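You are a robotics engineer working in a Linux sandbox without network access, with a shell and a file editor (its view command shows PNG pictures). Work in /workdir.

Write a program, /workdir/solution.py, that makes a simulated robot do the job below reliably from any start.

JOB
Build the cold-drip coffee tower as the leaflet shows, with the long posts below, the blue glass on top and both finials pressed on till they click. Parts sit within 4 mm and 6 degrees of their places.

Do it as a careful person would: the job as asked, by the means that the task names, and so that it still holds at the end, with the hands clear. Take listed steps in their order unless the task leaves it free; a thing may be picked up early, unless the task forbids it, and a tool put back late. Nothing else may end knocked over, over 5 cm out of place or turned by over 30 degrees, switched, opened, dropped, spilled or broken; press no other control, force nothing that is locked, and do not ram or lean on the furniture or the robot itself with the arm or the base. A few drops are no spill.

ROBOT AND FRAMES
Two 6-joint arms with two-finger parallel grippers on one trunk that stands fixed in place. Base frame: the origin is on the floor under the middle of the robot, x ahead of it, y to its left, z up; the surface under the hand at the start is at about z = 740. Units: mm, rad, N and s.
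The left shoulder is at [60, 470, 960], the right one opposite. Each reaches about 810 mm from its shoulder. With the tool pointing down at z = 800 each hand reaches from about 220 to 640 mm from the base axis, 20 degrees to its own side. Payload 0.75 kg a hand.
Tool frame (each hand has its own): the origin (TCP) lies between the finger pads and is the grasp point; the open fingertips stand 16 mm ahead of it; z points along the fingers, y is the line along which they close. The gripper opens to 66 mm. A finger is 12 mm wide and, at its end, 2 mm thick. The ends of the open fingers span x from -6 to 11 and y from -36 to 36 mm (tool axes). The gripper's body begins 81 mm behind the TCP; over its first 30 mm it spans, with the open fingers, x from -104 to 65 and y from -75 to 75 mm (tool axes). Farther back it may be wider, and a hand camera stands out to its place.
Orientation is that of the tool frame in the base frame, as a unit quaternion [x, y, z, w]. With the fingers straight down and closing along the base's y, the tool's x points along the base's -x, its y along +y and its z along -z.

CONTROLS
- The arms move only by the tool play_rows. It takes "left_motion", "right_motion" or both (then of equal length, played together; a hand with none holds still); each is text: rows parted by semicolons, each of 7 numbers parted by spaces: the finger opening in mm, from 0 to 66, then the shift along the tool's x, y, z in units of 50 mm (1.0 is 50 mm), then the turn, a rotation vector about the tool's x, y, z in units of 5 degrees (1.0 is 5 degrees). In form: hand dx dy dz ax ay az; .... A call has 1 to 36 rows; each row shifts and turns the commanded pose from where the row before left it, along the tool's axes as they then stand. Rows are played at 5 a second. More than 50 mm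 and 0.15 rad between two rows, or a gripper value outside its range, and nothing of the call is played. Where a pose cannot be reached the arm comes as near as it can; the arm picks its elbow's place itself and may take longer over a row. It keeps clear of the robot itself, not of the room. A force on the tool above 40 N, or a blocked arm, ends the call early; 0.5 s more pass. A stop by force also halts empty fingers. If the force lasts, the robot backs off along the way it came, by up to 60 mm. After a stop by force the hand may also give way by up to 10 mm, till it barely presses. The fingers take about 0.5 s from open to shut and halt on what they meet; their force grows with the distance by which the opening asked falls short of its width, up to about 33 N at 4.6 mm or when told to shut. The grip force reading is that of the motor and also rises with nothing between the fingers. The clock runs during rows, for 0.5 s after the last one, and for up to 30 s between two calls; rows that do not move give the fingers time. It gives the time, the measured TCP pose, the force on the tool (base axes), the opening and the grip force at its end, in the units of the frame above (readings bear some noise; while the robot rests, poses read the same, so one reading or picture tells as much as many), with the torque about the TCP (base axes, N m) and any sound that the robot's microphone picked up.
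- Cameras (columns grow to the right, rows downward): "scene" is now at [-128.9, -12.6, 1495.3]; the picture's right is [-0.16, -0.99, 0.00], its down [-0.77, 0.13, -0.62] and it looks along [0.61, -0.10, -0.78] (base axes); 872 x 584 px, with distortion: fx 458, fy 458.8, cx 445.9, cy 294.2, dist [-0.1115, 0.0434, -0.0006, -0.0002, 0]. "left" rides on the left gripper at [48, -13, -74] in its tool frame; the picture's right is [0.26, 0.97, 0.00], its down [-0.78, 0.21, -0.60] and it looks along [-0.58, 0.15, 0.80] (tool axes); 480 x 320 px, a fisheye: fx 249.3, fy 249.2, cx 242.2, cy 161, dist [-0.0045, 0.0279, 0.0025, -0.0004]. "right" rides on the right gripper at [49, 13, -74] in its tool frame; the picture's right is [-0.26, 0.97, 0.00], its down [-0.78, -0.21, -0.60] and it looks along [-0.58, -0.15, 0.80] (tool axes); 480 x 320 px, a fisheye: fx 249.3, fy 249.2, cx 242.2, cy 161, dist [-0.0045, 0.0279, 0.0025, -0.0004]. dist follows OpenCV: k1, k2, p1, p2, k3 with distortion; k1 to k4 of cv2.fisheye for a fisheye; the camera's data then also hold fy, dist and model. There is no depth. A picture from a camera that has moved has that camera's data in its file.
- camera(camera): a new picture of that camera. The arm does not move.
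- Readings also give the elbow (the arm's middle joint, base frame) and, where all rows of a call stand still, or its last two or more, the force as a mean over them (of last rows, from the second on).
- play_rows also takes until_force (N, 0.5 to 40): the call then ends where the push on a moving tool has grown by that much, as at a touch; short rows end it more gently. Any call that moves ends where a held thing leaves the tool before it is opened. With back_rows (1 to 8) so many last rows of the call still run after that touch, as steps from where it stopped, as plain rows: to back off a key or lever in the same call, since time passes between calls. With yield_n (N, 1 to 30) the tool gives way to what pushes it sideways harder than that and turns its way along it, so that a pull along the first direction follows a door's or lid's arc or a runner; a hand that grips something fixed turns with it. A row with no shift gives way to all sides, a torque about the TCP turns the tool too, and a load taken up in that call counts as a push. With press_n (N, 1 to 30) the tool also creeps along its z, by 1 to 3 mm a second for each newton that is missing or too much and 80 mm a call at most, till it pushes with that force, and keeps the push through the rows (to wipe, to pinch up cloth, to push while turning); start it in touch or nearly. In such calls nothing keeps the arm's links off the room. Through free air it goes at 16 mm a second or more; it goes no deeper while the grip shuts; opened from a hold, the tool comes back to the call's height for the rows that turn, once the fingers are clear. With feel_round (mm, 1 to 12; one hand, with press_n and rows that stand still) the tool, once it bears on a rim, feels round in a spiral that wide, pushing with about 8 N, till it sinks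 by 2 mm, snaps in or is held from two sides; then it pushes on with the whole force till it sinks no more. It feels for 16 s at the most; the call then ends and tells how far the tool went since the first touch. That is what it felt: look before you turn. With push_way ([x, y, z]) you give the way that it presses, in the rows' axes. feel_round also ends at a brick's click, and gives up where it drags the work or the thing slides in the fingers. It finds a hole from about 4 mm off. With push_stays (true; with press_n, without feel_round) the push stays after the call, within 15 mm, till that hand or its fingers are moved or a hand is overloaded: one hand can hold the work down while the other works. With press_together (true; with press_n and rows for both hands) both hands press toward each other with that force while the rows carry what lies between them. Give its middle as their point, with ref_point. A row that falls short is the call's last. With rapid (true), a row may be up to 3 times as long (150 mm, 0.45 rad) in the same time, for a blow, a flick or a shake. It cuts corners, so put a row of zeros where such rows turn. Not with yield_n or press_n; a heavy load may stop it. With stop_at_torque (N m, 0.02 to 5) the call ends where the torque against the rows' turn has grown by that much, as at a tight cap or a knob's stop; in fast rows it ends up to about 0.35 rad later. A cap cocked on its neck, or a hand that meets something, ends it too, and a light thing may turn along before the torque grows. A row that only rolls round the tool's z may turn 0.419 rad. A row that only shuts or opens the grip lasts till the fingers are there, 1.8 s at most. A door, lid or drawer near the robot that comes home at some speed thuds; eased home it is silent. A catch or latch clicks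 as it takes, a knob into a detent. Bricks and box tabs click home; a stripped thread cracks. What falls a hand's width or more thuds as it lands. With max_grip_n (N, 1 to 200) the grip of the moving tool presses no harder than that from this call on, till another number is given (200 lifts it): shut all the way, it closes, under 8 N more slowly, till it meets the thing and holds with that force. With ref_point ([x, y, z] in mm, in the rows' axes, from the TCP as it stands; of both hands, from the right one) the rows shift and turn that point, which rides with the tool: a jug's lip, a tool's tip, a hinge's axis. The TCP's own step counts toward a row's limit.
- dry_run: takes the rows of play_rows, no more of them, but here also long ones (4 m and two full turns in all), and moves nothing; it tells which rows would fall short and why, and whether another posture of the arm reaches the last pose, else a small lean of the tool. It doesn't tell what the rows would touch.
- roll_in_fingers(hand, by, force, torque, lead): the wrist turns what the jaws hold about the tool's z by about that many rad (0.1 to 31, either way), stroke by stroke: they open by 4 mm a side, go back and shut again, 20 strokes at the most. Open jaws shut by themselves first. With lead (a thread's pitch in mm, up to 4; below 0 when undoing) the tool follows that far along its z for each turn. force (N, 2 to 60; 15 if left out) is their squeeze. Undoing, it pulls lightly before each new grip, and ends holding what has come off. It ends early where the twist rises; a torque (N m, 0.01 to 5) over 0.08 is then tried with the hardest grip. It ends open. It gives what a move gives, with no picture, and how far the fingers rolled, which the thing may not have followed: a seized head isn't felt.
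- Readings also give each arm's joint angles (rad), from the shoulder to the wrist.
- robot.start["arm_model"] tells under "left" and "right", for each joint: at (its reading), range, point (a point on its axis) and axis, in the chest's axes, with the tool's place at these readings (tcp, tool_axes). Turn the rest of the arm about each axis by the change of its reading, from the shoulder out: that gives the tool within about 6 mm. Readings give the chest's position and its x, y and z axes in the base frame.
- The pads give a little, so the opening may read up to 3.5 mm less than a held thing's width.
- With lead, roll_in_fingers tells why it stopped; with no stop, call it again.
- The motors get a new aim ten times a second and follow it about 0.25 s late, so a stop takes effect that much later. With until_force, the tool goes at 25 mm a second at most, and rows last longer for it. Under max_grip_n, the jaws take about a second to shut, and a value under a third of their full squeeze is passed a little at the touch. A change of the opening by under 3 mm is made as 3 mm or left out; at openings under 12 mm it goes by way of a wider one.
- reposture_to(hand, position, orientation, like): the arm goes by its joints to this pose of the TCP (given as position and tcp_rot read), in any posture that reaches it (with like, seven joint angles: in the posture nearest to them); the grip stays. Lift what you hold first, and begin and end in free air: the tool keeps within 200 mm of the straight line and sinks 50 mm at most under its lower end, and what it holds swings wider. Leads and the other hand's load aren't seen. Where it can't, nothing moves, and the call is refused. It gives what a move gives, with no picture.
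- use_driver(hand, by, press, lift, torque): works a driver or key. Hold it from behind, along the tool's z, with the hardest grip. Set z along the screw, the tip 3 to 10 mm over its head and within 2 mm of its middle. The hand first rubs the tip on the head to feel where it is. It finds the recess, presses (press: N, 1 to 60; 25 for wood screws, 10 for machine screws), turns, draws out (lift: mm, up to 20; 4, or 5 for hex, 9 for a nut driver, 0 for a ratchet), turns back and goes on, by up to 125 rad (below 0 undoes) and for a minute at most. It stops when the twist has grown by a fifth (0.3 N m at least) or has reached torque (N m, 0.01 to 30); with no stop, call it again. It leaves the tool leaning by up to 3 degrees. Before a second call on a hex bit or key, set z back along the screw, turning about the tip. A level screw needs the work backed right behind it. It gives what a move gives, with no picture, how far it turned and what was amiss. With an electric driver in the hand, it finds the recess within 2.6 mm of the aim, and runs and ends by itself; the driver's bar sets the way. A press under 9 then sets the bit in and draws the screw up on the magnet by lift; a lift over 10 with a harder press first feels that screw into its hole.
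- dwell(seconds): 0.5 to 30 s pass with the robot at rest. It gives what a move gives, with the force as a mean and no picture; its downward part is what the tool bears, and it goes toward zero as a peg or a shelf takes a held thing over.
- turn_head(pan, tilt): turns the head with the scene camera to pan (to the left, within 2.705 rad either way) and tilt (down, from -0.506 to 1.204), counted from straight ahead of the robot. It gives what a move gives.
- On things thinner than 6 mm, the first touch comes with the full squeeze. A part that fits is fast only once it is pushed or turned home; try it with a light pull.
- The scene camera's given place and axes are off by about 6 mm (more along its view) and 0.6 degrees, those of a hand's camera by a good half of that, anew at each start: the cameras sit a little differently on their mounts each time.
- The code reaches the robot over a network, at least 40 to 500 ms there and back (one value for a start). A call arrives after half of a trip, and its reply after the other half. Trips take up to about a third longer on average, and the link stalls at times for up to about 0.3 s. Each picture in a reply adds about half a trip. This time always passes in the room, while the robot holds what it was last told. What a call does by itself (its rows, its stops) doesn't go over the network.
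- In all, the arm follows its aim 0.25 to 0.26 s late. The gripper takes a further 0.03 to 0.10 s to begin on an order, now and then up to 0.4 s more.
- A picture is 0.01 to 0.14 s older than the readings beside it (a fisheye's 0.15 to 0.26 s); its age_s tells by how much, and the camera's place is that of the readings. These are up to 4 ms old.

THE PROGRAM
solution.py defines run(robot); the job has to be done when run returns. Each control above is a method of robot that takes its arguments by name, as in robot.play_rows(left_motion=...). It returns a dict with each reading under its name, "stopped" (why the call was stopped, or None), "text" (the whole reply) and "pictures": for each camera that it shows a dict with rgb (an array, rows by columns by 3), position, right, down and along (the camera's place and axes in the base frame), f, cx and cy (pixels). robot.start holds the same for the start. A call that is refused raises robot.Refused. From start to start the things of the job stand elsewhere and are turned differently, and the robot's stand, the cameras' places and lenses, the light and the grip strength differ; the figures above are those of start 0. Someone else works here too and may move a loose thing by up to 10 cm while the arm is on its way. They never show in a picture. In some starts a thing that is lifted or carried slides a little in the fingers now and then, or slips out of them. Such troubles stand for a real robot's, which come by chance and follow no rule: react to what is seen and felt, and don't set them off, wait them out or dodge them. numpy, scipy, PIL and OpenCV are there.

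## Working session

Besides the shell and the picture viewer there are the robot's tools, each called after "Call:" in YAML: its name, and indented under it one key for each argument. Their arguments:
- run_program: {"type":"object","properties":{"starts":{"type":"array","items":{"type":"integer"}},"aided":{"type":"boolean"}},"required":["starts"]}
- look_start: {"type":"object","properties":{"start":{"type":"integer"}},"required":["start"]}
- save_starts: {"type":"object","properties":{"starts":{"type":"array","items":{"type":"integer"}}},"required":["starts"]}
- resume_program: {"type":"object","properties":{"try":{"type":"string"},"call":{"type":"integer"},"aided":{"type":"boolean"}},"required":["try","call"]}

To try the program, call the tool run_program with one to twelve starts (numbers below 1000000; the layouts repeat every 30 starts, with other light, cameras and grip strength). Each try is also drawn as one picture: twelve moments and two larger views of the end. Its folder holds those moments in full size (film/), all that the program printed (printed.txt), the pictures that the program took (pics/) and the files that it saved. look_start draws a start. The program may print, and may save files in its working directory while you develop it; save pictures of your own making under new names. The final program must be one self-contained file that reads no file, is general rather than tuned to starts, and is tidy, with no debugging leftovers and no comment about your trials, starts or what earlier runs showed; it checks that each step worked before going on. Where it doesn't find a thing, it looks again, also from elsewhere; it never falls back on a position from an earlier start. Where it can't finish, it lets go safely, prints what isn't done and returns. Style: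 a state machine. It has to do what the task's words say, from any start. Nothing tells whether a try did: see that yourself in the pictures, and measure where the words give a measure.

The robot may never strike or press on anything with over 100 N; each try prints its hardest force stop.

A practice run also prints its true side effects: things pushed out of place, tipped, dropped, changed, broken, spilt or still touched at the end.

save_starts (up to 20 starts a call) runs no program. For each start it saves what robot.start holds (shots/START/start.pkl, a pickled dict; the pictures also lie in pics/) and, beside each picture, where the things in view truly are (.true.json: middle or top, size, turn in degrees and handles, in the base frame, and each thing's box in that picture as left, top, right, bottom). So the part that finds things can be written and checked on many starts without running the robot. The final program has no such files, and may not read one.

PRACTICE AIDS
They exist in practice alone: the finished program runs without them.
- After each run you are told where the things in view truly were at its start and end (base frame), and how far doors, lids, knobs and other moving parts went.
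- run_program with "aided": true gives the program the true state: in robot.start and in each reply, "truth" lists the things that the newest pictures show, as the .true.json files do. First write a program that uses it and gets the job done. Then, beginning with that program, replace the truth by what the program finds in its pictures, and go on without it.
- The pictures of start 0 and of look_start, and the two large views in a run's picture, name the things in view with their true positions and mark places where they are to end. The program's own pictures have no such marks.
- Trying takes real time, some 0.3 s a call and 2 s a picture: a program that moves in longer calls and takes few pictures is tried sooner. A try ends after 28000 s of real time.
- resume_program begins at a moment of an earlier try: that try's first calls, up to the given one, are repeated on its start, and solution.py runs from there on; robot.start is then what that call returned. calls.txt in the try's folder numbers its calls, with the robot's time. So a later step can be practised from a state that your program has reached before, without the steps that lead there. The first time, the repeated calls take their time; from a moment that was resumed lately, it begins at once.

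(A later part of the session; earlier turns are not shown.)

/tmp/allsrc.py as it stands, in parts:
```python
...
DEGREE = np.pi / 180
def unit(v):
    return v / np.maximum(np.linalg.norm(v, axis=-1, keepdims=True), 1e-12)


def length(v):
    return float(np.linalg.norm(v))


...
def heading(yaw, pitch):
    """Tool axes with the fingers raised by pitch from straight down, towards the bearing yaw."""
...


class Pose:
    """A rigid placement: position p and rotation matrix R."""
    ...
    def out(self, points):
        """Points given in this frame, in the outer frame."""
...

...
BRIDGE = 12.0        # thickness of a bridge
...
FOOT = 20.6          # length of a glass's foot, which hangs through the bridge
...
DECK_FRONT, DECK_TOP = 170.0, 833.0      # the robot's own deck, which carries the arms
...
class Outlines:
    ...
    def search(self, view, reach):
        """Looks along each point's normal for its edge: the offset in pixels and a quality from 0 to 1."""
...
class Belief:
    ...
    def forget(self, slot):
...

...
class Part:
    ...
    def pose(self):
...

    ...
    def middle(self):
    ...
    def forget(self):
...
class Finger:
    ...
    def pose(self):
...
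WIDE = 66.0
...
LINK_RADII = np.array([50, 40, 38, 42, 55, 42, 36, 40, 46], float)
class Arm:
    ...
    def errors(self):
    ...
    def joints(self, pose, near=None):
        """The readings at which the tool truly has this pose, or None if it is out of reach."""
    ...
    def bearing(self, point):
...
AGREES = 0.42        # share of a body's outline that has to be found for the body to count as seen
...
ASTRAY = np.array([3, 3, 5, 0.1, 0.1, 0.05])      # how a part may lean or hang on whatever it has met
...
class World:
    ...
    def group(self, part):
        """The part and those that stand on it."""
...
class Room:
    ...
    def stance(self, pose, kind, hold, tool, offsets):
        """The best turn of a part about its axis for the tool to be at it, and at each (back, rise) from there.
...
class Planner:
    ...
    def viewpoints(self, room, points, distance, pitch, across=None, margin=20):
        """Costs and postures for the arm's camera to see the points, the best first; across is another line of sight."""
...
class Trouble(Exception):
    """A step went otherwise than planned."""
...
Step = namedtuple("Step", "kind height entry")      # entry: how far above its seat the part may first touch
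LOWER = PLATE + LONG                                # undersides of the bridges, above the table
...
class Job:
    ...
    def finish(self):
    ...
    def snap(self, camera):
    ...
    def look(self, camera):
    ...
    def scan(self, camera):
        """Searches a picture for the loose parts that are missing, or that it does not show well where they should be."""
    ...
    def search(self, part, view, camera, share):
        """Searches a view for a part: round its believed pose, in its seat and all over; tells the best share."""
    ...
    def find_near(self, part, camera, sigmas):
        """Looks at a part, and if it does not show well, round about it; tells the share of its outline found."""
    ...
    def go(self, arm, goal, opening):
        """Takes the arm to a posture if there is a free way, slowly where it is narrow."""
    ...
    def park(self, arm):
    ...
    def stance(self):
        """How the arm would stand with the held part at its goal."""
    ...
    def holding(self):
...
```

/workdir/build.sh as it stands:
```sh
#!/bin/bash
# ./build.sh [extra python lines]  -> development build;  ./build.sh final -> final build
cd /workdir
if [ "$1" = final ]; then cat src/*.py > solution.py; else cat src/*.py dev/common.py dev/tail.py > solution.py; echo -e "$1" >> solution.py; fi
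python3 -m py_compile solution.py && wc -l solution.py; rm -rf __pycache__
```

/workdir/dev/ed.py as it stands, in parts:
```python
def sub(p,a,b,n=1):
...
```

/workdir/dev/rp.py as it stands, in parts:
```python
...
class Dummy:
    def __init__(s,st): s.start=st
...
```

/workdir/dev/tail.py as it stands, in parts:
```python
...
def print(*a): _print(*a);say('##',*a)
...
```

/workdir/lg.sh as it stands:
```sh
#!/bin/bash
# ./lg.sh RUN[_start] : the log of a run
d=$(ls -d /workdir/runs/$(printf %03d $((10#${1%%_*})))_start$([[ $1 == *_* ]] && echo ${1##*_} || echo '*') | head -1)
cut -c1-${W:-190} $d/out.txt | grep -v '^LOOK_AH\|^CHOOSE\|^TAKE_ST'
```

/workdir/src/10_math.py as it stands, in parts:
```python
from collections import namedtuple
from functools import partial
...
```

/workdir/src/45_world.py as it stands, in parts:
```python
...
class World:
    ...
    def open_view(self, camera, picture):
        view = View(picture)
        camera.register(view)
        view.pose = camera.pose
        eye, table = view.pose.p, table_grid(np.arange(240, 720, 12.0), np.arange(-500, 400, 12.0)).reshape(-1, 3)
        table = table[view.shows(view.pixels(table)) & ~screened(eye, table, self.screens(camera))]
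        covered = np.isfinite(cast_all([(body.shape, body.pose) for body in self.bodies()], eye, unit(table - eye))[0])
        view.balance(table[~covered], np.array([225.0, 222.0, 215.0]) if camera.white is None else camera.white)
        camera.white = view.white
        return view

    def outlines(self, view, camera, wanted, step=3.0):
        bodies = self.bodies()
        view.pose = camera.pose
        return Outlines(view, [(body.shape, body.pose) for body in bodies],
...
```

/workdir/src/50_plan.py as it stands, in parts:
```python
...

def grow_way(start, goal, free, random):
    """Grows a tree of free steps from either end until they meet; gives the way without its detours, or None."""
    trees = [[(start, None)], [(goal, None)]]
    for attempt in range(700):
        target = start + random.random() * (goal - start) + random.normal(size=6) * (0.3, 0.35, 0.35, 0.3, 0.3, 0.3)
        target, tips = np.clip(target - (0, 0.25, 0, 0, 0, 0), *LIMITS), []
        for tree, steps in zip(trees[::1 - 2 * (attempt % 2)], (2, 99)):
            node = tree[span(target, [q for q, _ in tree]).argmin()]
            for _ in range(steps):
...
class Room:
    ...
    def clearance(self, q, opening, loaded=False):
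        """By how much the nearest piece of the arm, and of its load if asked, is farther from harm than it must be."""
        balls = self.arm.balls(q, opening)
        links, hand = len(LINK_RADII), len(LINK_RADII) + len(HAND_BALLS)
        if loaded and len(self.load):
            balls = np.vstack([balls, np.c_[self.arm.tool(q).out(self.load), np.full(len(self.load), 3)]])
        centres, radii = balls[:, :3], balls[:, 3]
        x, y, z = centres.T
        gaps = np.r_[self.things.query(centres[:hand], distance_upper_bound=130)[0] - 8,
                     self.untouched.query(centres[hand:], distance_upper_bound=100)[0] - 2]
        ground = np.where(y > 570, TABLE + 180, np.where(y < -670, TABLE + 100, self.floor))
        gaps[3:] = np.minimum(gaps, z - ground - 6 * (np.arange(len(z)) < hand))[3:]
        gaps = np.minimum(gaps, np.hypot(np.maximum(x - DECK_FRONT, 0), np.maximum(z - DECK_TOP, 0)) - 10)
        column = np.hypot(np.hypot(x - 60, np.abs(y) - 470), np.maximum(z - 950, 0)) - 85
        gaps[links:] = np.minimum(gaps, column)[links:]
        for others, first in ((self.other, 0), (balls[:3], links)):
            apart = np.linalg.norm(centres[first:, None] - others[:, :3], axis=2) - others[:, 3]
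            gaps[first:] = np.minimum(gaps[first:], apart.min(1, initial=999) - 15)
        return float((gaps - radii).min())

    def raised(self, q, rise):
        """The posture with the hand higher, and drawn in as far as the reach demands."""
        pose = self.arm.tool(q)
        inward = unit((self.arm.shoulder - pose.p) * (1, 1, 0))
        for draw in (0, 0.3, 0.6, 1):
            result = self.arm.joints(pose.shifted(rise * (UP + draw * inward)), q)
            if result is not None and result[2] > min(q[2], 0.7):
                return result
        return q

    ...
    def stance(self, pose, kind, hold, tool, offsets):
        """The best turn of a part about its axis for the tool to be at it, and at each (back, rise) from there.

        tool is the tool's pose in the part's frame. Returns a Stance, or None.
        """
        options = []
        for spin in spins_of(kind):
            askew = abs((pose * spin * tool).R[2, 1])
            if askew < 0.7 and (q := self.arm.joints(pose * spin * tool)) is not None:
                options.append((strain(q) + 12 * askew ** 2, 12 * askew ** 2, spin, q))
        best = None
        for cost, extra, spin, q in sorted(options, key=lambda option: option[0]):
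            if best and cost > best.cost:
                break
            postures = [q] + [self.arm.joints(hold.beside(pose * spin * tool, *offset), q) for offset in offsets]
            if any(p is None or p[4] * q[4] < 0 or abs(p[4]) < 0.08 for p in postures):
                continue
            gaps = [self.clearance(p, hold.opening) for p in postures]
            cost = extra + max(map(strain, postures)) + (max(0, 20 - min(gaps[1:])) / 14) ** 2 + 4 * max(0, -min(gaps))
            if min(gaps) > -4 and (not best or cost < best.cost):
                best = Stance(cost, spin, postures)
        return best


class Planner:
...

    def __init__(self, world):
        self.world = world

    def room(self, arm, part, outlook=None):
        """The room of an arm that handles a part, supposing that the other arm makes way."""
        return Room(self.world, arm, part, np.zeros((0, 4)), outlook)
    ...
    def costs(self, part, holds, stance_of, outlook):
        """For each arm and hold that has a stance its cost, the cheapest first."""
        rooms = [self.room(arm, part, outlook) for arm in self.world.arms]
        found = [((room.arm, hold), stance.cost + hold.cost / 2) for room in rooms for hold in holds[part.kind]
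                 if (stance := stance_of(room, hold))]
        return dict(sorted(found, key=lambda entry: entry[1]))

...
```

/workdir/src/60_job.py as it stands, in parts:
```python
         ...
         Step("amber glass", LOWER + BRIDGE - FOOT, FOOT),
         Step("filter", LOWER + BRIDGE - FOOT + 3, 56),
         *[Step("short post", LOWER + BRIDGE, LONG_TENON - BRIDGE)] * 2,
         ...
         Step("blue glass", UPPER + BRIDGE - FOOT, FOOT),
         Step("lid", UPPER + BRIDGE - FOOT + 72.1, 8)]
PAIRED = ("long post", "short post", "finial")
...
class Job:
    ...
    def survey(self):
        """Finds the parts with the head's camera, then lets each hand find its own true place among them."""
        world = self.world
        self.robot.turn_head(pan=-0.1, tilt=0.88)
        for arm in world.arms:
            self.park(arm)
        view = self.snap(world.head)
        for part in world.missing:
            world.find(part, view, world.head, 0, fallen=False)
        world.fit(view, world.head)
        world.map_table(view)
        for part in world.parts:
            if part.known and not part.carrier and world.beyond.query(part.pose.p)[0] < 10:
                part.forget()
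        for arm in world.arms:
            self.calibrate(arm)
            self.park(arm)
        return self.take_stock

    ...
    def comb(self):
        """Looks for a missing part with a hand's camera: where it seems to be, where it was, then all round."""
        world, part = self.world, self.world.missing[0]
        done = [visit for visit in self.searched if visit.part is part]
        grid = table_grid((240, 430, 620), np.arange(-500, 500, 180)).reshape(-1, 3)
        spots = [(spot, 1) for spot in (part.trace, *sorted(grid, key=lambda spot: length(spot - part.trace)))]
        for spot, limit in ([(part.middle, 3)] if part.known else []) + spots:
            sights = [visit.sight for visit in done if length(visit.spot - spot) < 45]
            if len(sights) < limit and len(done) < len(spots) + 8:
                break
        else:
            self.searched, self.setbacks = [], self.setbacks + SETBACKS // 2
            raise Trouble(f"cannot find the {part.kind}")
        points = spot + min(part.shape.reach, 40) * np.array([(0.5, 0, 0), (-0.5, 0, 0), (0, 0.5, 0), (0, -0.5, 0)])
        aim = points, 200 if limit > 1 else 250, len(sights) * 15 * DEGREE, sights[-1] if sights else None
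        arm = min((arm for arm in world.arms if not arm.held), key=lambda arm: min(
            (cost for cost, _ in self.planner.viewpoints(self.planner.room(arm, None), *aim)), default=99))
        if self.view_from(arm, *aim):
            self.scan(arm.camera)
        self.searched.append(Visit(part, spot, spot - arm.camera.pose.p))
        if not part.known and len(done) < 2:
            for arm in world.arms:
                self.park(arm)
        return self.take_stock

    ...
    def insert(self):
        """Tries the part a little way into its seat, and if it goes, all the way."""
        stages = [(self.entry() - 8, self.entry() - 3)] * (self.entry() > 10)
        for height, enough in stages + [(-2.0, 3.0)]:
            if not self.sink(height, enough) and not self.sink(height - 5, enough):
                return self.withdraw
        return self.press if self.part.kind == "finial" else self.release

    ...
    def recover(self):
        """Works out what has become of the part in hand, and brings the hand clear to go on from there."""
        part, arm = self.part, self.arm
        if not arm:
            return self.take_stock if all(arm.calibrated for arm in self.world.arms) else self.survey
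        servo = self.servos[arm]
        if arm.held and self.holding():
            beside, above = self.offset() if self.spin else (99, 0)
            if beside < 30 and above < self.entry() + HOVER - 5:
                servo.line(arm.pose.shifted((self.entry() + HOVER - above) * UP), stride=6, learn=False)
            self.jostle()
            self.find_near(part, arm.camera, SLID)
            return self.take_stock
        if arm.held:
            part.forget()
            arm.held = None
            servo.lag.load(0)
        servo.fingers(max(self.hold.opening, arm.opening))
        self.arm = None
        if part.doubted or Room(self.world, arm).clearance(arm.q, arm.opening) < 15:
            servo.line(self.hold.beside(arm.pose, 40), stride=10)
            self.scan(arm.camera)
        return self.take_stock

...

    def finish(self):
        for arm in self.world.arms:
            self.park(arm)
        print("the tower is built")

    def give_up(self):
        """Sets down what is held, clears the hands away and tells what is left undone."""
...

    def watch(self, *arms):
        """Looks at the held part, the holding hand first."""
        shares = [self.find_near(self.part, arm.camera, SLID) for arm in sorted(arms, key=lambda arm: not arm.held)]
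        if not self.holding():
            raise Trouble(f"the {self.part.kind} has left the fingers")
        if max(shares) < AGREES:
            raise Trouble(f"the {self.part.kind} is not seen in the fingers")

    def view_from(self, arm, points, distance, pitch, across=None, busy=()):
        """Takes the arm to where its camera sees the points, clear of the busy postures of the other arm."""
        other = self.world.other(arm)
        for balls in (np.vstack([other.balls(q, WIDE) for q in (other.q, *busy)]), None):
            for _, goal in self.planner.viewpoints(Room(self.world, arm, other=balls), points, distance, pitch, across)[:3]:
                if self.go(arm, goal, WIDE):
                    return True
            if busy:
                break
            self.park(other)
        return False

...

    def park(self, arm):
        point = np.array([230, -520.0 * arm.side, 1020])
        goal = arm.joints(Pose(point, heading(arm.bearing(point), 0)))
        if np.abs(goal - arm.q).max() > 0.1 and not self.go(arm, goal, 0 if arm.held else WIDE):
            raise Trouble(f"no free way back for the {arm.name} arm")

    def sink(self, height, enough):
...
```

```bash
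cd /workdir; for r in 36_6 41_24 37_15 36_14 36_9 36_10; do echo $r; ./lg.sh $r | grep "seated" | grep -v "post\|finial" | cut -c11- | tr '\n' ';'; echo; done; W=230 ./lg.sh 41_24 | awk '/APPROACH \[11\]/{f=1} f' | grep -v "^APPROACH\|^GRASP" | sed -n 8,60p; cat src/25_parts.py
```

```text
36_6
carafe [ 0.   0.2 -0.4] lean 0.1;bridge [-0.3 -0.7 -0. ] lean 0.3;amber glass [-0.1 -0.3  0.5] lean 0.2;filter [ 0.1 -0.7  1.4] lean 0.6;bridge [-0.1 -0.5 -0.1] lean 0.2;blue glass [0.1 0.1 0.3] lean 0.4;lid [ 1.2 -0.8  1.4] lean 0.1;
41_24
carafe [ 0.   0.1 -0.3] lean 0.0;bridge [0.2 0.6 0.1] lean 0.4;amber glass [0.  0.1 0.1] lean 0.2;filter [0.3 0.9 1.2] lean 0.5;bridge [-0.1  0.4 -0.2] lean 0.2;blue glass [-0.3 -0.  -0. ] lean 0.1;lid [-1.1  0.9  1. ] lean 0.3;
37_15
carafe [-0.1 -0.2  0.3] lean 0.1;bridge [-0.4 -0.3 -0.4] lean 0.1;amber glass [ 0.1  0.1 -0.1] lean 0.1;filter [ 0.1 -0.3  0.9] lean 0.3;bridge [-1.   0.6 -0.4] lean 0.2;blue glass [-0.5 -0.4 -0.1] lean 0.2;lid [ 0.2 -0.2  0.7] lean 0.3;
36_14
carafe [ 0.   0.3 -0.8] lean 0.1;bridge [ 0.2  1.2 -0.3] lean 0.4;amber glass [0.4 0.5 0. ] lean 0.3;filter [0.4 1.1 1.4] lean 0.8;bridge [ 0.6  0.8 -0.2] lean 0.2;blue glass [0.2 0.2 0.6] lean 0.3;lid [0.  0.4 0.4] lean 0.4;
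36_9
carafe [ 0.  -0.3 -0.3] lean 0.2;bridge [-0.3 -0.   0.2] lean 0.3;amber glass [ 0.2 -0.4  0.2] lean 0.0;filter [ 0.6 -0.2  1.4] lean 0.4;bridge [-0.4  0.8  0.2] lean 0.2;blue glass [-0.4  1.1 -0.2] lean 0.4;lid [-0.2  0.9  0.2] lean 0.1;
36_10
carafe [ 0.1  0.2 -0.3] lean 0.2;bridge [ 0.3  0.7 -0.3] lean 0.4;amber glass [ 0.5  0.2 -0.2] lean 0.3;filter [ 0.5 -0.2  0.7] lean 0.3;bridge [ 0.6 -0.  -0.7] lean 0.3;blue glass [ 0.5 -0.1  0.4] lean 0.3;lid [ 1.3 -0.3  0.7] lean 0.2;
   439 look R blue  83 | err [6.9 4.9 0.5] tilt 0 | mean 95 of 7 
CARRY [11] call 439 t 832 real 2413 
   440 835s mv L to [ 485.  108. 1008.] err [1.6 0.8 0.7] dq [-3  2 -7 -6  6  8] F [0 0 4] w 66.0 g 0
   441 842s mv R to [ 533.   29. 1049.] err [ 0.8 -0.2 -1.3] dq [  1   4  -4 -11   3  11] F [0 1 2] w 59.7 g 33
ALIGN [11] call 441 t 842 real 2434 
   442 look R blue  85 off [ 0.5 -1.3 41.1] (1.3) sig [0.7 0.7 0.5] lean 1.9 inhand [-0.4  0.2  0.7] | err [ 6.7  7.8 -0.7] tilt 0 | mean 90 of 7 
   443 look L blue  85 off [ 1.1 -0.6 41.7] (1.3) sig [0.4 0.4 0.3] lean 0.9 inhand [-0.7  0.2  0.3] | err [6.8 8.  0.9] tilt 0 | mean 96 of 13 
   444 845s mv R to [ 533.   28. 1034.] err [ 0.4  0.1 -2.7] dq [ 1  4  0 -6 -1  4] F [ 9 10  0] w 59.7 g 33
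   445 look R blue  83 off [ 0.9 -0.6 25.4] (1.1) sig [0.4 0.4 0.3] lean 0.2 inhand [-0.6  0.3  0.3] | err [6.6 7.5 0.6] tilt 1 | mean 93 of 7 
   446 look L blue  83 off [ 1.1 -0.4 25.6] (1.2) sig [0.4 0.3 0.2] lean 0.2 inhand [-0.7  0.3  0.3] | err [6.7 7.6 0.8] tilt 1 | mean 95 of 13 
INSERT [11] call 446 t 845 real 2448 
   447 848s mv R to [ 533.   28. 1019.] err [0.1 0.1 0.1] dq [ 0 -2  5  2 -8 -4] F [1 0 2] w 59.7 g 34
   448 look R blue  82 off [-0.1 -0.4 12. ] (0.4) sig [0.7 0.6 0.4] lean 0.8 inhand [-0.4  0.3  0.7] | err [5.9 6.9 0.2] tilt 1 | mean 92 of 7 
   449 look L blue  82 off [ 0.3  0.1 12.2] (0.3) sig [0.4 0.4 0.3] lean 0.3 inhand [-0.7  0.3  0.7] | err [6.2 7.2 0.4] tilt 1 | mean 95 of 13 
   450 851s mv R to [ 533.   28. 1005.] err [1.2 0.3 1.7] dq [-1  0 -1  4 -7 -2] F [2 2 6] w 59.7 g 33
   451 look R blue  88 off [ 1.3  0.5 -0.2] (1.4) sig [0.7 0.7 0.5] lean 0.6 inhand [-0.8  0.3  0.9] | err [ 6.2  7.6 -0. ] tilt 2 | mean 93 of 7 
   452 look L blue  97 off [1.2 0.4 0.1] (1.2) sig [0.5 0.5 0.3] lean 0.8 inhand [-0.9  0.3  0.7] | err [6.4 7.7 0.3] tilt 1 | mean 95 of 13 
RELEASE [11] call 452 t 851 real 2478 
   454 855s mv R to [ 506.   -4. 1039.] err [-0.2  0.6 -1.6] dq [ 0  4 -3  2  4 -4] F [8 8 1] w 66.0 g 0
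INSPECT [11] call 454 t 855 real 2491 
   455 look R blue  74 | err [5.6 7.4 1.2] tilt 0 | mean 95 of 9 
   seated blue glass [-0.3 -0.  -0. ] lean 0.1
   456 look S blue  91 | err [5.5 7.2 1.1] tilt 0 | mean 93 of 14 
   457 862s mv R to [ 496. -254.  803.] err [-0.8 -1.5 -1.6] dq [-3  2  3 -2  0  0] F [2 0 3] w 36.0 g 0
   458 look R lid 97 | err [9.  7.7 0. ] tilt 0 | mean 91 of 5 
   459 865s mv R to [ 518. -244.  786.] err [-2.  -0.2 -2.4] dq [ 0  3  4 -7 -1  8] F [-4 -2  3] w 36.0 g 0
   460 look R lid 91 | err [9.  7.8 0. ] tilt 0 | mean 92 of 4 
   461 867s mv R to [ 537. -235.  772.] err [-0.4 -1.7 -0.4] dq [-1  0  4  7 -4  0] F [-4 -2  3] w 36.0 g 0
   463 870s mv R to [ 537. -237.  796.] err [-0.4  0.5 -1.8] dq [ 0  5 -1 -9 -4 10] F [ 4  3 -8] w 16.2 g 33
   464 look R lid 82 | err [10.1  7.4  0.7] tilt 0 | mean 91 of 8 
CARRY [12] call 464 t 870 real 2519 
   465 872s mv L to [ 510.  111. 1083.] err [ 0.5 -0.8 -1.1] dq [ 1  4 -2  0 -1  3] F [-9  4 -4] w 66.0 g 0
   466 877s mv R to [ 533.   28. 1074.] err [ 0.5 -0.5 -0.8] dq [-1  1 -1 -3  3  8] F [-6 -6 -2] w 16.2 g 33
ALIGN [12] call 466 t 877 real 2532 
   467 look R lid 68 off [ 0.9  0.2 29.3] (1.0) sig [0.5 0.5 0.4] lean 0.3 inhand [-1.9 -0.2  1.3] | err [8.5 8.3 0.6] tilt 0 | mean 90 of 6 
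   468 look L lid 93 off [ 0.2 -0.5 29.7] (0.5) sig [0.3 0.3 0.2] lean 0.3 inhand [-1.8 -0.1  0.6] | err [7.1 7.8 1. ] tilt 0 | mean 87 of 11 finge:22
   469 880s mv R to [ 533.   28. 1058.] err [ 0.7 -0.2 -2.3] dq [-1  3  2 -2 -2 -1] F [2 1 2] w 16.2 g 33
   470 look R lid 75 off [ 1.1 -0.6 12.9] (1.2) sig [0.3 0.3 0.3] lean 0.3 inhand [-1.8 -0.2  0.7] | err [8.  7.9 1.2] tilt 1 | mean 90 of 7 
   471 look L lid 89 off [ 0.9 -0.6 12.8] (1.1) sig [0.3 0.3 0.2] lean 0.3 inhand [-1.7 -0.2  0.6] | err [7.9 7.9 2.1] tilt 1 | mean 83 of 11 finge:29 finge:57
INSERT [12] call 471 t 880 real 2544 
   472 883s mv R to [ 533.   28. 1041.] err [1.4 0.4 3.2] dq [ 0 -1 -2 -5 -9  4] F [8 7 5] w 16.2 g 34
   473 look R lid 66 off [ 1.6 -0.2  0.7] (1.6) sig [0.6 0.5 0.4] lean 0.7 inhand [-1.3 -0.1  0.3] | err [7.4 8.2 1. ] tilt 0 | mean 90 of 7 
   474 look L lid 90 off [ 1.3 -0.4  0.7] (1.4) sig [0.3 0.4 0.3] lean 0.4 inhand [-1.3 -0.   0.2] | err [7.3 8.2 1. ] tilt 0 | mean 86 of 11 finge:28
RELEASE [12] call 474 t 883 real 2566 
   476 888s mv R to [ 504.   -6. 1075.] err [ 0.1  0.4 -0.9] dq [ 0  2  1  3 -2 -4] F [7 9 1] w 36.3 g 0
INSPECT [12] call 476 t 888 real 2582 
   477 look R lid 100 | err [6.6 7.4 1.3] tilt 0 | mean 95 of 7 
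   seated lid [-1.1  0.9  1. ] lean 0.3
FINISH [13] call 477 t 888 real 2584 
   478 893s mv L to [ 230.  520. 1020.] err [ 0.4 -0.2 -0.7] dq [-1  5 -1  2  1 -6] F [4 1 2] w 66.0 g 0
   479 897s mv R to [ 230. -520. 1020.] err [ 0.2  0.6 -0.8] dq [2 4 0 1 1 4] F [ 3 -1  2] w 66.0 g 0
## the tower is built
END real 2594 /workdir/runs/041_start24 True

SPAN = 68.0          # from the tower's axis to a post's
PLATE = 20.5         # top of the base plate
PIN = 17.2           # length of a pin of the base
BRIDGE = 12.0        # thickness of a bridge
LONG, LONG_TENON = 105.5, 29.5       # a long post up to its shoulder, and its tenon
SHORT, SHORT_TENON = 71.8, 23.2
FOOT = 20.6          # length of a glass's foot, which hangs through the bridge
RACK = 9.7           # top of the peg board
PEGS = (-75.0, -25.0, 25.0, 75.0)


def post(shoulder, tenon):
    height = shoulder + tenon
    return 0, 0, [(0, 0, BRASS), (9.6, 0, BRASS), (9.6, 21.8, BRASS), (9.55, 21.8, WALNUT), (9.55, shoulder, WALNUT),
                  (4.9, shoulder, BEECH), (4.9, height - 1.4, BEECH), (3.5, height, BEECH), (0, height, BEECH)]


def glass(radius, height, stuff):
    return 0, 0, [(0, 0, BRASS), (19.3, 0, BRASS), (20.8, 1.5, BRASS), (20.8, 3, stuff), (20.8, FOOT, stuff),
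                  (radius, FOOT, stuff), (radius, height, stuff), (radius - 3, height, stuff),
                  (radius - 3, FOOT + 3, stuff), (0, FOOT + 3, stuff)]


def pin(x, z, height, stuff):
    return x, 0, [(4.75, z, stuff), (4.75, z + height - 1, stuff), (3.75, z + height, stuff), (0, z + height, stuff)]


def finger(side):
    tip = [(x, y, 15.2) for x in (-1.45, 8.3) for y in (0.1, 1.8)]
    waist = [(-16.2, 4.25, -25), (16.4, 3.8, -25), (-16.2, 10.95, -25), (16.4, 19.5, -25)]
    root = [(-26, y, -39) for y in (7, 18)] + [(x, y, -80) for x in (-30, 22) for y in (8.5, 29)]
    knuckle = [(17.6 + 10.8 * np.cos(a), y, -50.3 + 10.8 * np.sin(a)) for a in np.arange(8) * np.pi / 4
               for y in (6.5, 27)]
    blocks = [(tip + waist, BLACK), (waist + root, UNSEEN), (knuckle, UNSEEN)]
    return Shape(blocks=[(np.array(corners) * (1, side, 1), stuff) for corners, stuff in blocks], spacing=1.5)


SHAPES = {
    "base": Shape([pin(-SPAN, PLATE, PIN, BRASS), pin(SPAN, PLATE, PIN, BRASS),
                   (0, 0, [(r, PLATE + z, BRASS) for r, z in (
                       (34.55, 0), (34.55, 5.7), (33.55, 6.7), (32.85, 6.7), (31.85, 5.7), (31.85, 0))])],
                  [(slab(94.9, 54.95, 3.2, PLATE - 1.6, 15.3) + slab(93.3, 53.35, 3.2, PLATE, 13.7)[1::2], IRON)],
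                  spacing=2.5),
    "board": Shape([pin(x, RACK, 14, BEECH) for x in PEGS], [(slab(99.8, 29.7, 0, RACK), BEECH)], spacing=4),
    "long post": Shape([post(LONG, LONG_TENON)]),
    "short post": Shape([post(SHORT, SHORT_TENON)]),
    "bridge": Shape([(0, 0, [(r, z, WALNUT) for r, z in (
                        (24, 0.4), (35.3, 0.4), (35.3, BRIDGE - 0.4), (24, BRIDGE - 0.4), (24, 0.4))])],
                    [(slab(25.8, 13.7, 0.2, BRIDGE - 0.2, x=x), WALNUT) for x in (-56.8, 56.8)], spacing=2.5),
    "carafe": Shape([(0, 0, [(r, z, CLEAR) for r, z in (
                        (0, 0), (27.5, 0), (29.2, 1.7), (29.2, 46), (29.8, 48.3), (21.9, 65.1), (22.85, 76), (0, 76))])],
                    spacing=2.5, vague=1.0),
    "amber glass": Shape([glass(27.5, 58, AMBER)], vague=0.5),
    "blue glass": Shape([glass(28.95, 80, BLUE)], vague=0.5),
    "filter": Shape([(0, 0, [(0, 0, STEEL), (17.3, 0, STEEL), (17.3, 3.2, STEEL), (2.9, 3.2, STEEL), (2.9, 53.9, BLACK),
                             (6.7, 53.9, BLACK), (6.7, 67, BLACK), (5.7, 68, BLACK), (0, 68, BLACK)])], spacing=1.5),
    "finial": Shape([(0, 0, [(r, z, BRASS) for r, z in (
                        (0, 0), (9.1, 0), (9.7, 0.7), (9.7, 12), (10.55, 17.9), (10.55, 21.7), (8.65, 24), (0, 24))])],
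                    spacing=1.5),
    "lid": Shape([(0, 0, [(0, 0, WALNUT), (25, 0, WALNUT), (26, 7.9, WALNUT), (29.7, 7.9, WALNUT), (29.7, 11.5, WALNUT),
                          (6.5, 11.5, WALNUT), (6.5, 22.9, BRASS), (8.6, 22.9, BRASS), (8.6, 29.3, BRASS),
                          (7.1, 30, BRASS), (0, 30, BRASS)])]),
}
# Height of the centre of gravity of the parts that can topple.
BALANCE = {"long post": 55, "short post": 40, "carafe": 32, "amber glass": 30, "blue glass": 40, "filter": 20,
           "finial": 14, "lid": 10}
FINGERS = {side: finger(side) for side in (-1, 1)}
```

```bash
cd /workdir/dev; export OMP_NUM_THREADS=1; cat > t32.py <<'E'
import re,glob,sys,numpy as np,collections
np.set_printoptions(precision=2,suppress=True)
R=collections.defaultdict(list)
num=lambda s:np.array(s.split(),float)
for d in sorted(sum([glob.glob('/workdir/runs/%s_start*'%r) for r in sys.argv[1:]],[])):
    offs=[];mv=None
    for l in open(d+'/out.txt'):
        if l.startswith('APPROACH'): kind=re.search(r'real \d+ (.*?) (left|right)',l).group(1);offs=[]
        m=re.search(r' mv ([LR]) to \[(.*?)\] err \[(.*?)\]',l)
        if m: mv=m;offs.append(None)
        m=re.search(r' off \[(.*?)\]',l)
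        if m and offs: offs[-1]=(num(m.group(1)),num(mv.group(3)))
        if l.startswith('RELEASE') and kind!='finial':
            o=[x for x in offs if x is not None];p=num(mv.group(2));r=p[:2]-(60,470 if mv.group(1)=='L' else -470);r/=np.linalg.norm(r);A=np.array([[*r,0],[-r[1],r[0],0],[0,0,1]])
            R[kind].append(np.r_[A@o[-2][0],A@o[-1][0],A@o[-1][1]])
for k,v in R.items():
    v=np.array(v);print('%-12s'%k,len(v),'before',v.mean(0)[:2],v.std(0)[:2],'after',v.mean(0)[3:6],v.std(0)[3:6],'err',v.mean(0)[6:],'max',np.linalg.norm(v[:,3:5],axis=1).max().round(1))
E
python3 t32.py 036 037 041
```

```text
carafe       27 before [-0.26 -0.03] [0.76 0.69] after [ 0.04 -0.02 -0.57] [0.53 0.46 0.27] err [0.22 0.01 1.38] max 1.6
long post    54 before [-0.19  0.05] [0.39 0.32] after [ 0.02  0.13 -0.73] [0.3  0.33 0.48] err [0.39 0.1  1.28] max 0.9
bridge       64 before [-0.06 -0.03] [0.55 0.65] after [ 0.24 -0.02 -0.55] [0.53 0.7  0.41] err [ 0.37 -0.08  1.3 ] max 1.9
amber glass  24 before [ 0.25 -0.14] [0.47 0.46] after [ 0.21 -0.07 -0.08] [0.64 0.51 0.26] err [ 0.56 -0.09  1.81] max 1.3
filter       24 before [ 0.26 -0.  ] [0.58 0.73] after [ 1.33 -0.04  0.67] [0.84 0.63 0.23] err [ 1.29 -0.11  2.69] max 3.0
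short post   47 before [ 0.19 -0.08] [0.57 0.45] after [-0.37 -0.01 -1.3 ] [0.59 0.48 0.45] err [ 0.33 -0.09  0.92] max 1.9
blue glass   22 before [-0.01 -0.12] [0.69 0.71] after [ 0.5  -0.07 -0.13] [0.63 0.57 0.36] err [ 0.61 -0.09  1.78] max 1.5
lid          21 before [0.06 0.03] [0.52 0.71] after [0.32 0.02 0.52] [0.52 0.63 0.13] err [ 0.65 -0.09  2.79] max 1.5
```

```bash
cd /workdir/dev; cat ed.py; cat > e1.py <<'E'
from ed import *
sub(M,"from collections import namedtuple","from collections import Counter, namedtuple")
sub(P,'''        gaps = np.minimum(gaps, np.hypot(np.maximum(x - DECK_FRONT, 0), np.maximum(z - DECK_TOP, 0)) - 10)
''','''        gaps = np.minimum(gaps, from_deck(centres) - 10)
''')
sub(P,'''def grow_way(''','''def from_deck(points):
    return np.linalg.norm(np.maximum(points[:, [0, 2]] - (DECK_FRONT, DECK_TOP), 0), axis=1)


def grow_way(''')
sub(P,'''    def raised(self, q, rise):''','''    def allowed(self, q, opening):
        """Whether the robot's own guard, which goes by the readings, lets the hand come this near the deck."""
        balls = self.arm.balls(q - self.arm.errors()[1], opening)[len(LINK_RADII):]
        return (from_deck(balls) - balls[:, 3]).min() > 10

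    def raised(self, q, rise):''')
sub(P,"if min(gaps) > -4 and (not best or cost < best.cost):","if min(gaps) > -4 and (not best or cost < best.cost) and self.allowed(q, hold.opening):")
sub(P,'''    def __init__(self, world):
        self.world = world

    def room(''','''    def __init__(self, world):
        self.world = world
        self.failures = Counter()        # by part, arm and hold; what fails again and again is avoided

    def room(''')
sub(P,'''        found = [((room.arm, hold), stance.cost + hold.cost / 2) for room in rooms for hold in holds[part.kind]
                 if (stance := stance_of(room, hold))]
''','''        found = [((room.arm, hold), stance.cost + hold.cost / 2 + max(0, self.failures[part, room.arm, hold] - 1))
                 for room in rooms for hold in holds[part.kind] if (stance := stance_of(room, hold))]
''')
sub(W,'''        view.pose = camera.pose
        return shares

    def seek(''','''        view.pose = camera.pose
        return {body: 0 if body.slot and self.doubles(body, view) else share for body, share in shares.items()}

    def doubles(self, part, view):
        """Whether a part's pose merely covers that of its twin in a view."""
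        offsets = [twin.middle - part.middle for twin in self.parts if twin is not part and twin.kind == part.kind
                   and twin.known and abs(twin.pose.R[:, 2] @ part.pose.R[:, 2]) > 0.9]
        return any(length(offset) < 40 and length(np.cross(offset, unit(part.middle - view.pose.p))) < 12
                   for offset in offsets)

    def seek(''')
sub(J,'''Step("filter", LOWER + BRIDGE - FOOT + 3, 56)''','''Step("filter", LOWER + BRIDGE - FOOT + 3.8, 55)''')
sub(J,'''FOOT + 72.1, 8)''','''FOOT + 72.6, 8)''')
sub(J,'''stages + [(-2.0, 3.0)]''','''stages + [(-1.3, 3.0)]''')
sub(J,'''        arm = min((arm for arm in world.arms if not arm.held), key=lambda arm: min(
            (cost for cost, _ in self.planner.viewpoints(self.planner.room(arm, None), *aim)), default=99))
        if self.view_from(arm, *aim):
''','''        arm = self.viewer(*aim)
        if self.view_from(arm, *aim):
''')
sub(J,'''            for arm in world.arms:
                self.park(arm)
        return self.take_stock

    def look_ahead''','''            self.park(*world.arms)
        return self.take_stock

    def look_ahead''')
sub(J,'''        for arm in world.arms:
            self.park(arm)
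        view = self.snap(world.head)''','''        self.park(*world.arms)
        view = self.snap(world.head)''')
sub(J,'''        servo = self.servos[arm]
        if arm.held and self.holding():
''','''        servo = self.servos[arm]
        self.planner.failures[part, arm, self.hold] += 1
        if arm.held and self.holding():
''')
sub(J,'''            self.scan(arm.camera)
        return self.take_stock

    def regain''','''            self.scan(arm.camera)
        self.check_tower()
        return self.take_stock

    def regain''')
sub(J,'''    def finish(self):
        for arm in self.world.arms:
            self.park(arm)
''','''    def finish(self):
        """Clears the hands away and makes sure that the tower still stands."""
        self.park(*self.world.arms)
        self.check_tower()
        self.park(*self.world.arms)
''')
sub(J,'''    def watch(self, *arms):''','''    def check_tower(self):
        """Makes sure that the built parts are still there, from near by if the head's camera does not show one well."""
        built, shares = self.tower.built, self.look(self.world.head)[1]
        for number, part in enumerate(built):
            if shares.get(part, 1) < AGREES and part.kind != "filter":
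                arm = self.viewer(*(aim := (part.middle[None], 200, 35 * DEGREE)))
                gone = self.view_from(arm, *aim) and self.find_near(part, arm.camera, ASTRAY) < 0.25
                if gone and part in self.shares[arm.camera]:
                    del built[number:]
                    part.forget()
                    raise Trouble(f"the {part.kind} is no longer on the tower")

    def watch(self, *arms):''')
sub(J,'''    def view_from(self''','''    def viewer(self, *aim):
        """The free arm that has the best viewpoint."""
        return min((arm for arm in self.world.arms if not arm.held), key=lambda arm: min(
            (cost for cost, _ in self.planner.viewpoints(self.planner.room(arm, None), *aim)), default=99))

    def view_from(self''')
sub(J,'''    def park(self, arm):
        point = np.array([230, -520.0 * arm.side, 1020])
        goal = arm.joints(Pose(point, heading(arm.bearing(point), 0)))
        if np.abs(goal - arm.q).max() > 0.1 and not self.go(arm, goal, 0 if arm.held else WIDE):
            raise Trouble(f"no free way back for the {arm.name} arm")
''','''    def park(self, *arms):
        for arm in arms:
            point = np.array([230, -520.0 * arm.side, 1020])
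            goal = arm.joints(Pose(point, heading(arm.bearing(point), 0)))
            if np.abs(goal - arm.q).max() > 0.1 and not self.go(arm, goal, 0 if arm.held else WIDE):
                raise Trouble(f"no free way back for the {arm.name} arm")
''')
E
python3 e1.py; cd ..; ./build.sh ""; cat dev/t24.py; cat dev/rp.py
```

```text
def sub(p,a,b,n=1):
    p='/workdir/'+p;s=open(p).read(); assert s.count(a)>=1,(p,a); open(p,'w').write(s.replace(a,b) if n==0 else s.replace(a,b,n))
def between(p,a,b,new):
    p='/workdir/'+p;s=open(p).read();i=s.index(a);j=s.index(b,i) if b else len(s);open(p,'w').write(s[:i]+new+s[j:])
M,SH,PA,V,B,W,P,D,J=('src/%s.py'%n for n in '10_math 20_shapes 25_parts 30_view 40_bodies 45_world 50_plan 55_drive 60_job'.split())
2422 solution.py
from rp import *
r,kind=sys.argv[1:3];ims=[]
for n in map(int,sys.argv[3:]):
    j,c,v=at(r,n);w=j.world;p=j.part if j.part.kind.startswith(kind) else [p for p in w.parts if p.kind.startswith(kind)][0]
    p.anchor=p.carrier=None;w.fit(v,c);t0=time.time()
    s=w.find(p,v,c,0,True)
    T=[u for u in j.truth or [] if NAMES.get(u['name'])==p.kind]
    print(n,c.name,'share %.2f'%s,p.known and (p.middle,round(np.degrees(p.pose.lean)),round(np.degrees(np.arctan2(p.pose.R[1,2],p.pose.R[0,2])))),[(u['centre'],u['tilt']) for u in T],'%.1fs'%(time.time()-t0),flush=True)
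    ims.append(cv2.resize(overlay(w,v,c,2,str(n)),(600,400),interpolation=cv2.INTER_AREA))
grid(ims,3)
from lib import *
_t=open('/workdir/dev/tail.py').read();exec(_t[_t.index('def state_of'):_t.index('def keep')])
def rundir(r): return sorted(glob.glob('/workdir/runs/%03d_start%s'%(int(str(r).split('_')[0]),(str(r).split('_')+['*'])[1])))[0]
def picture(d,n):
    f=[f for f in sorted(glob.glob(d+'/pics/*.png')) if '/000_' not in f][::-1][[int(f[-7:-4]) for f in sorted(glob.glob(d+'/dump/v*.pkl'))][::-1].index(n)];p=json.load(open(f[:-3]+'json'));p['rgb']=cv2.imread(f)[...,::-1].copy();return p
class Dummy:
    def __init__(s,st): s.start=st
def at(r,n):
    """job, camera, view as they were just before picture n was fitted"""
    d=rundir(r);j=Job(Dummy(pickle.load(open(d+'/dump/start.pkl','rb'))));S=pickle.load(open(d+'/dump/v%03d.pkl'%n,'rb'));restore(j,S);w=j.world
    L=sorted(glob.glob(d+'/dump/s*_*.pkl'));L=[f for f in L if 'start.pkl' not in f[-10:]];Z=pickle.load(open(L[-1],'rb'));w.backdrop,w.bare_table=Z['backdrop'],Z['bare'];w.beyond=cKDTree(Z.get('beyond',Z['backdrop']))
    c={c.name:c for c in [w.head]+[a.camera for a in w.arms]}[S['cam']];j.truth=S['truth']
    return j,c,w.open_view(c,picture(d,n))
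def views(r): return [int(f[-7:-4]) for f in sorted(glob.glob(rundir(r)+'/dump/v*.pkl'))]
```

```bash
cd /workdir; ls runs/041_start17/dump | grep "recover" | head -3; ls runs/041_start18/dump | grep "recover\|choose" | head -12 | tr '\n' ' '; ./build.sh "RESUME=('041_start17','s085_recover');STOP_AT=4"
```

```text
s021_recover.pkl
s085_recover.pkl
s143_recover.pkl
s019_choose.pkl s053_choose.pkl s081_choose.pkl s092_recover.pkl s099_choose.pkl s115_choose.pkl s141_choose.pkl s166_choose.pkl s178_recover.pkl s185_choose.pkl s190_recover.pkl s194_choose.pkl 2422 solution.py
```

Call:
resume_program:
  try: "041_start17"
  call: 85
  aided: true

```text
start 17: the program ran to its end; ended at 345 s after 57 calls; force stops 0; side effects: none; picture: runs/043_start17/film.png
truly, at the start (base frame, mm): iron tower base middle [508.0, 51.0, 759.0], turned 33.0 degrees; long post middle [467.0, 343.0, 817.0], turned -88.0 degrees; short post middle [471.0, 243.0, 797.0], turned -88.0 degrees; wooden bridge middle [265.0, 229.0, 746.0], turned -86.0 degrees; long post middle [469.0, 293.0, 817.0], turned -88.0 degrees; short post middle [473.0, 193.0, 797.0], turned -88.0 degrees; wooden bridge middle [373.0, 315.0, 746.0], turned -97.0 degrees; small carafe middle [465.0, -156.0, 778.0], turned -92.0 degrees; amber brewing glass middle [438.0, -326.0, 769.0], turned -139.0 degrees; stemmed filter middle [344.0, -277.0, 774.0], turned 132.0 degrees; blue water glass middle [566.0, -242.0, 780.0], turned -21.0 degrees; wooden lid middle [246.0, 91.0, 755.0], turned -91.0 degrees; brass finial middle [335.0, 67.0, 752.0], turned -11.0 degrees; brass finial middle [337.0, -52.0, 752.0], turned 47.0 degrees; peg board middle [470.0, 268.0, 752.0], turned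 -88.0 degrees
truly, at the end (base frame, mm): iron tower base middle [508.0, 51.0, 759.0], turned 33.0 degrees; long post middle [565.0, 88.0, 827.0], turned -99.0 degrees; short post middle [471.0, 243.0, 797.0], turned -87.0 degrees; wooden bridge middle [265.0, 229.0, 746.0], turned -86.0 degrees; long post middle [451.0, 14.0, 827.0], turned -111.0 degrees; short post middle [473.0, 193.0, 797.0], turned -87.0 degrees; wooden bridge middle [509.0, 51.0, 871.0], turned -147.0 degrees; small carafe middle [509.0, 51.0, 798.0], turned -75.0 degrees; amber brewing glass middle [438.0, -326.0, 769.0], turned -139.0 degrees; stemmed filter middle [344.0, -277.0, 774.0], turned 132.0 degrees; blue water glass middle [566.0, -242.0, 780.0], turned -21.0 degrees; wooden lid middle [246.0, 91.0, 755.0], turned -91.0 degrees; brass finial middle [335.0, 67.0, 752.0], turned -11.0 degrees; brass finial middle [337.0, -52.0, 752.0], turned 47.0 degrees; peg board middle [470.0, 268.0, 752.0], turned -87.0 degrees; coffee tower leaflet middle [745.0, -328.0, 873.0], turned -88.0 degrees
```

```bash
cd /workdir; W=200 ./lg.sh 43_17 | grep '^##\|^APPROACH\|seek\|find' | head; ./build.sh "RESUME=('041_start17','s143_recover');STOP_AT=4"
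```

```text
      find long post left fallen True was False 0 -> 100 (array([498.3, 132.7, 740. ]), 0) cpu 0.2
      find long post scene fallen True was [498.1 132.4 740. ] 97 -> 97 False cpu 0.0
      find long post left fallen True was [498.  132.4 740. ] 98 -> 98 False cpu 0.0
APPROACH [2] call 93 t 241 real 477 long post left pitch 30 w 19 side -1 stop None at [498.  132.4 740. ]
APPROACH [3] call 118 t 292 real 611 bridge left pitch 15 w 12 side 0 stop None at [381.5 311.5 740. ]
2422 solution.py
```

Call:
resume_program:
  try: "041_start17"
  call: 143
  aided: true

```text
start 17: the program ran to its end; ended at 574 s after 99 calls; force stops 0; side effects: none; picture: runs/044_start17/film.png
truly, at the start (base frame, mm): iron tower base middle [508.0, 51.0, 759.0], turned 33.0 degrees; long post middle [467.0, 343.0, 817.0], turned -88.0 degrees; short post middle [471.0, 243.0, 797.0], turned -88.0 degrees; wooden bridge middle [265.0, 229.0, 746.0], turned -86.0 degrees; long post middle [469.0, 293.0, 817.0], turned -88.0 degrees; short post middle [473.0, 193.0, 797.0], turned -88.0 degrees; wooden bridge middle [373.0, 315.0, 746.0], turned -97.0 degrees; small carafe middle [465.0, -156.0, 778.0], turned -92.0 degrees; amber brewing glass middle [438.0, -326.0, 769.0], turned -139.0 degrees; stemmed filter middle [344.0, -277.0, 774.0], turned 132.0 degrees; blue water glass middle [566.0, -242.0, 780.0], turned -21.0 degrees; wooden lid middle [246.0, 91.0, 755.0], turned -91.0 degrees; brass finial middle [335.0, 67.0, 752.0], turned -11.0 degrees; brass finial middle [337.0, -52.0, 752.0], turned 47.0 degrees; peg board middle [470.0, 268.0, 752.0], turned -88.0 degrees
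truly, at the end (base frame, mm): iron tower base middle [508.0, 51.0, 759.0], turned 33.0 degrees; long post middle [451.0, 14.0, 827.0], turned -117.0 degrees; short post middle [471.0, 243.0, 797.0], turned -87.0 degrees; wooden bridge middle [265.0, 229.0, 746.0], turned -86.0 degrees; long post middle [566.0, 88.0, 827.0], turned -40.0 degrees; short post middle [473.0, 193.0, 797.0], turned -87.0 degrees; wooden bridge middle [509.0, 50.0, 871.0], turned -147.0 degrees; small carafe middle [509.0, 51.0, 798.0], turned -75.0 degrees; amber brewing glass middle [438.0, -326.0, 769.0], turned -139.0 degrees; stemmed filter middle [344.0, -277.0, 774.0], turned 132.0 degrees; blue water glass middle [566.0, -242.0, 780.0], turned -21.0 degrees; wooden lid middle [246.0, 91.0, 755.0], turned -91.0 degrees; brass finial middle [335.0, 67.0, 752.0], turned -11.0 degrees; brass finial middle [337.0, -52.0, 752.0], turned 47.0 degrees; peg board middle [470.0, 268.0, 752.0], turned -87.0 degrees
trouble: the bridge is not home
trouble: the long post is no longer on the tower
```

```bash
cd /workdir; W=200 ./lg.sh 44_17 | grep '^##\|^APPROACH' | head; ./build.sh "RESUME=('041_start18','s178_recover');STOP_AT=5"
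```

```text
APPROACH [3] call 146 t 359 real 243 bridge right pitch 45 w 28 side 0 stop None at [516.6  52.6 851.7]
## trouble: the bridge is not home
## trouble: the long post is no longer on the tower
APPROACH [2] call 180 t 435 real 445 long post left pitch 30 w 19 side 1 stop None at [495.9 132.1 740. ]
APPROACH [3] call 205 t 492 real 619 bridge right pitch 45 w 28 side 0 stop None at [502.8  67.7 849.3]
2422 solution.py
```

Call:
resume_program:
  try: "041_start18"
  call: 178
  aided: true

```text
start 18: the program ran to its end; ended at 796 s after 148 calls; force stops 0; side effects: none; picture: runs/045_start18/film.png
truly, at the start (base frame, mm): iron tower base middle [485.0, 35.0, 759.0], turned -76.0 degrees; long post middle [518.0, 354.0, 817.0], turned -58.0 degrees; short post middle [571.0, 269.0, 797.0], turned -58.0 degrees; wooden bridge middle [238.0, 236.0, 746.0], turned -93.0 degrees; long post middle [544.0, 311.0, 817.0], turned -58.0 degrees; short post middle [597.0, 226.0, 797.0], turned -58.0 degrees; wooden bridge middle [401.0, 305.0, 746.0], turned 92.0 degrees; small carafe middle [436.0, -174.0, 778.0], turned -53.0 degrees; amber brewing glass middle [230.0, -104.0, 769.0], turned -159.0 degrees; stemmed filter middle [294.0, -230.0, 774.0], turned 38.0 degrees; blue water glass middle [557.0, -234.0, 780.0], turned 0.0 degrees; wooden lid middle [357.0, -83.0, 755.0], turned -4.0 degrees; brass finial middle [240.0, 79.0, 752.0], turned 89.0 degrees; brass finial middle [292.0, -18.0, 752.0], turned -15.0 degrees; peg board middle [558.0, 290.0, 752.0], turned -58.0 degrees; coffee tower leaflet middle [726.0, -234.0, 873.0], turned -97.0 degrees
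truly, at the end (base frame, mm): iron tower base middle [485.0, 35.0, 759.0], turned -76.0 degrees; long post middle [469.0, 101.0, 827.0], turned -81.0 degrees; short post middle [571.0, 268.0, 797.0], turned -58.0 degrees; wooden bridge middle [238.0, 236.0, 746.0], turned -93.0 degrees; long post middle [501.0, -31.0, 827.0], turned 120.0 degrees; short post middle [598.0, 226.0, 797.0], turned -58.0 degrees; wooden bridge middle [485.0, 35.0, 871.0], turned 104.0 degrees; small carafe middle [484.0, 35.0, 798.0], turned -69.0 degrees; amber brewing glass middle [215.0, -129.0, 768.0], turned -162.0 degrees; stemmed filter middle [294.0, -230.0, 774.0], turned 38.0 degrees; blue water glass middle [557.0, -234.0, 780.0], turned 0.0 degrees; wooden lid middle [386.0, -86.0, 755.0], turned 5.0 degrees; brass finial middle [240.0, 79.0, 752.0], turned 89.0 degrees; brass finial middle [292.0, -18.0, 752.0], turned -15.0 degrees
trouble: the right arm stopped: right hand out of reach, approached as far as the arm can
trouble: the right arm stopped: right hand out of reach, approached as far as the arm can
trouble: the right arm stopped: right hand out of reach, approached as far as the arm can
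trouble: the right arm stopped: right hand out of reach, approached as far as the arm can
trouble: the right arm stopped: right hand out of reach, approached as far as the arm can
trouble: the right arm stopped: right hand out of reach, approached as far as the arm can
trouble: the right arm stopped: right hand out of reach, approached as far as the arm can
trouble: the right arm stopped: right hand out of reach, approached as far as the arm can
trouble: the right arm stopped: right hand out of reach, approached as far as the arm can
trouble: the right arm stopped: right hand out of reach, approached as far as the arm can
trouble: the right arm stopped: right hand out of reach, approached as far as the arm can
trouble: the right arm stopped: right hand out of reach, approached as far as the arm can
trouble: the right arm stopped: right hand out of reach, approached as far as the arm can
trouble: the right arm stopped: right hand out of reach, approached as far as the arm can
not done: amber glass, filter, short post, short post, bridge, finial, finial, blue glass, lid
```

```bash
cd /workdir; W=200 ./lg.sh 45_18 | grep '^##\|^APPROACH' | head -20
```

```text
APPROACH [4] call 186 t 434 real 813 amber glass right pitch 55 w 55 side 0 stop [370.  20. 740.] at [213.9 -93.5 769. ]
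## trouble: the right arm stopped: right hand out of reach, approached as far as the arm can
APPROACH [4] call 196 t 461 real 869 amber glass right pitch 55 w 55 side 0 stop [370.  20. 740.] at [213.9 -93.5 769.1]
## trouble: the right arm stopped: right hand out of reach, approached as far as the arm can
APPROACH [4] call 206 t 485 real 917 amber glass right pitch 60 w 55 side 0 stop [370.  20. 740.] at [213.9 -93.5 769.2]
## trouble: the right arm stopped: right hand out of reach, approached as far as the arm can
APPROACH [4] call 216 t 508 real 970 amber glass right pitch 60 w 55 side 0 stop [370.  20. 740.] at [213.9 -93.5 769.2]
## trouble: the right arm stopped: right hand out of reach, approached as far as the arm can
APPROACH [4] call 226 t 533 real 1022 amber glass right pitch 65 w 55 side 0 stop [370.  20. 740.] at [213.9 -93.5 769.1]
## trouble: the right arm stopped: right hand out of reach, approached as far as the arm can
APPROACH [4] call 236 t 557 real 1075 amber glass right pitch 65 w 55 side 0 stop [370.  20. 740.] at [213.9 -93.6 769.1]
## trouble: the right arm stopped: right hand out of reach, approached as far as the arm can
APPROACH [4] call 249 t 592 real 1143 amber glass right pitch 70 w 55 side 0 stop [370.  20. 740.] at [213.1 -93.5 769.1]
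## trouble: the right arm stopped: right hand out of reach, approached as far as the arm can
APPROACH [4] call 259 t 618 real 1202 amber glass right pitch 70 w 55 side 0 stop [370.  20. 740.] at [213.1 -93.5 769.1]
## trouble: the right arm stopped: right hand out of reach, approached as far as the arm can
APPROACH [4] call 269 t 642 real 1260 amber glass right pitch 55 w 55 side 0 stop [370.  20. 740.] at [213.1 -93.5 769.2]
## trouble: the right arm stopped: right hand out of reach, approached as far as the arm can
APPROACH [4] call 279 t 668 real 1311 amber glass right pitch 60 w 55 side 0 stop [370.  20. 740.] at [213.1 -93.5 769.2]
## trouble: the right arm stopped: right hand out of reach, approached as far as the arm can
```

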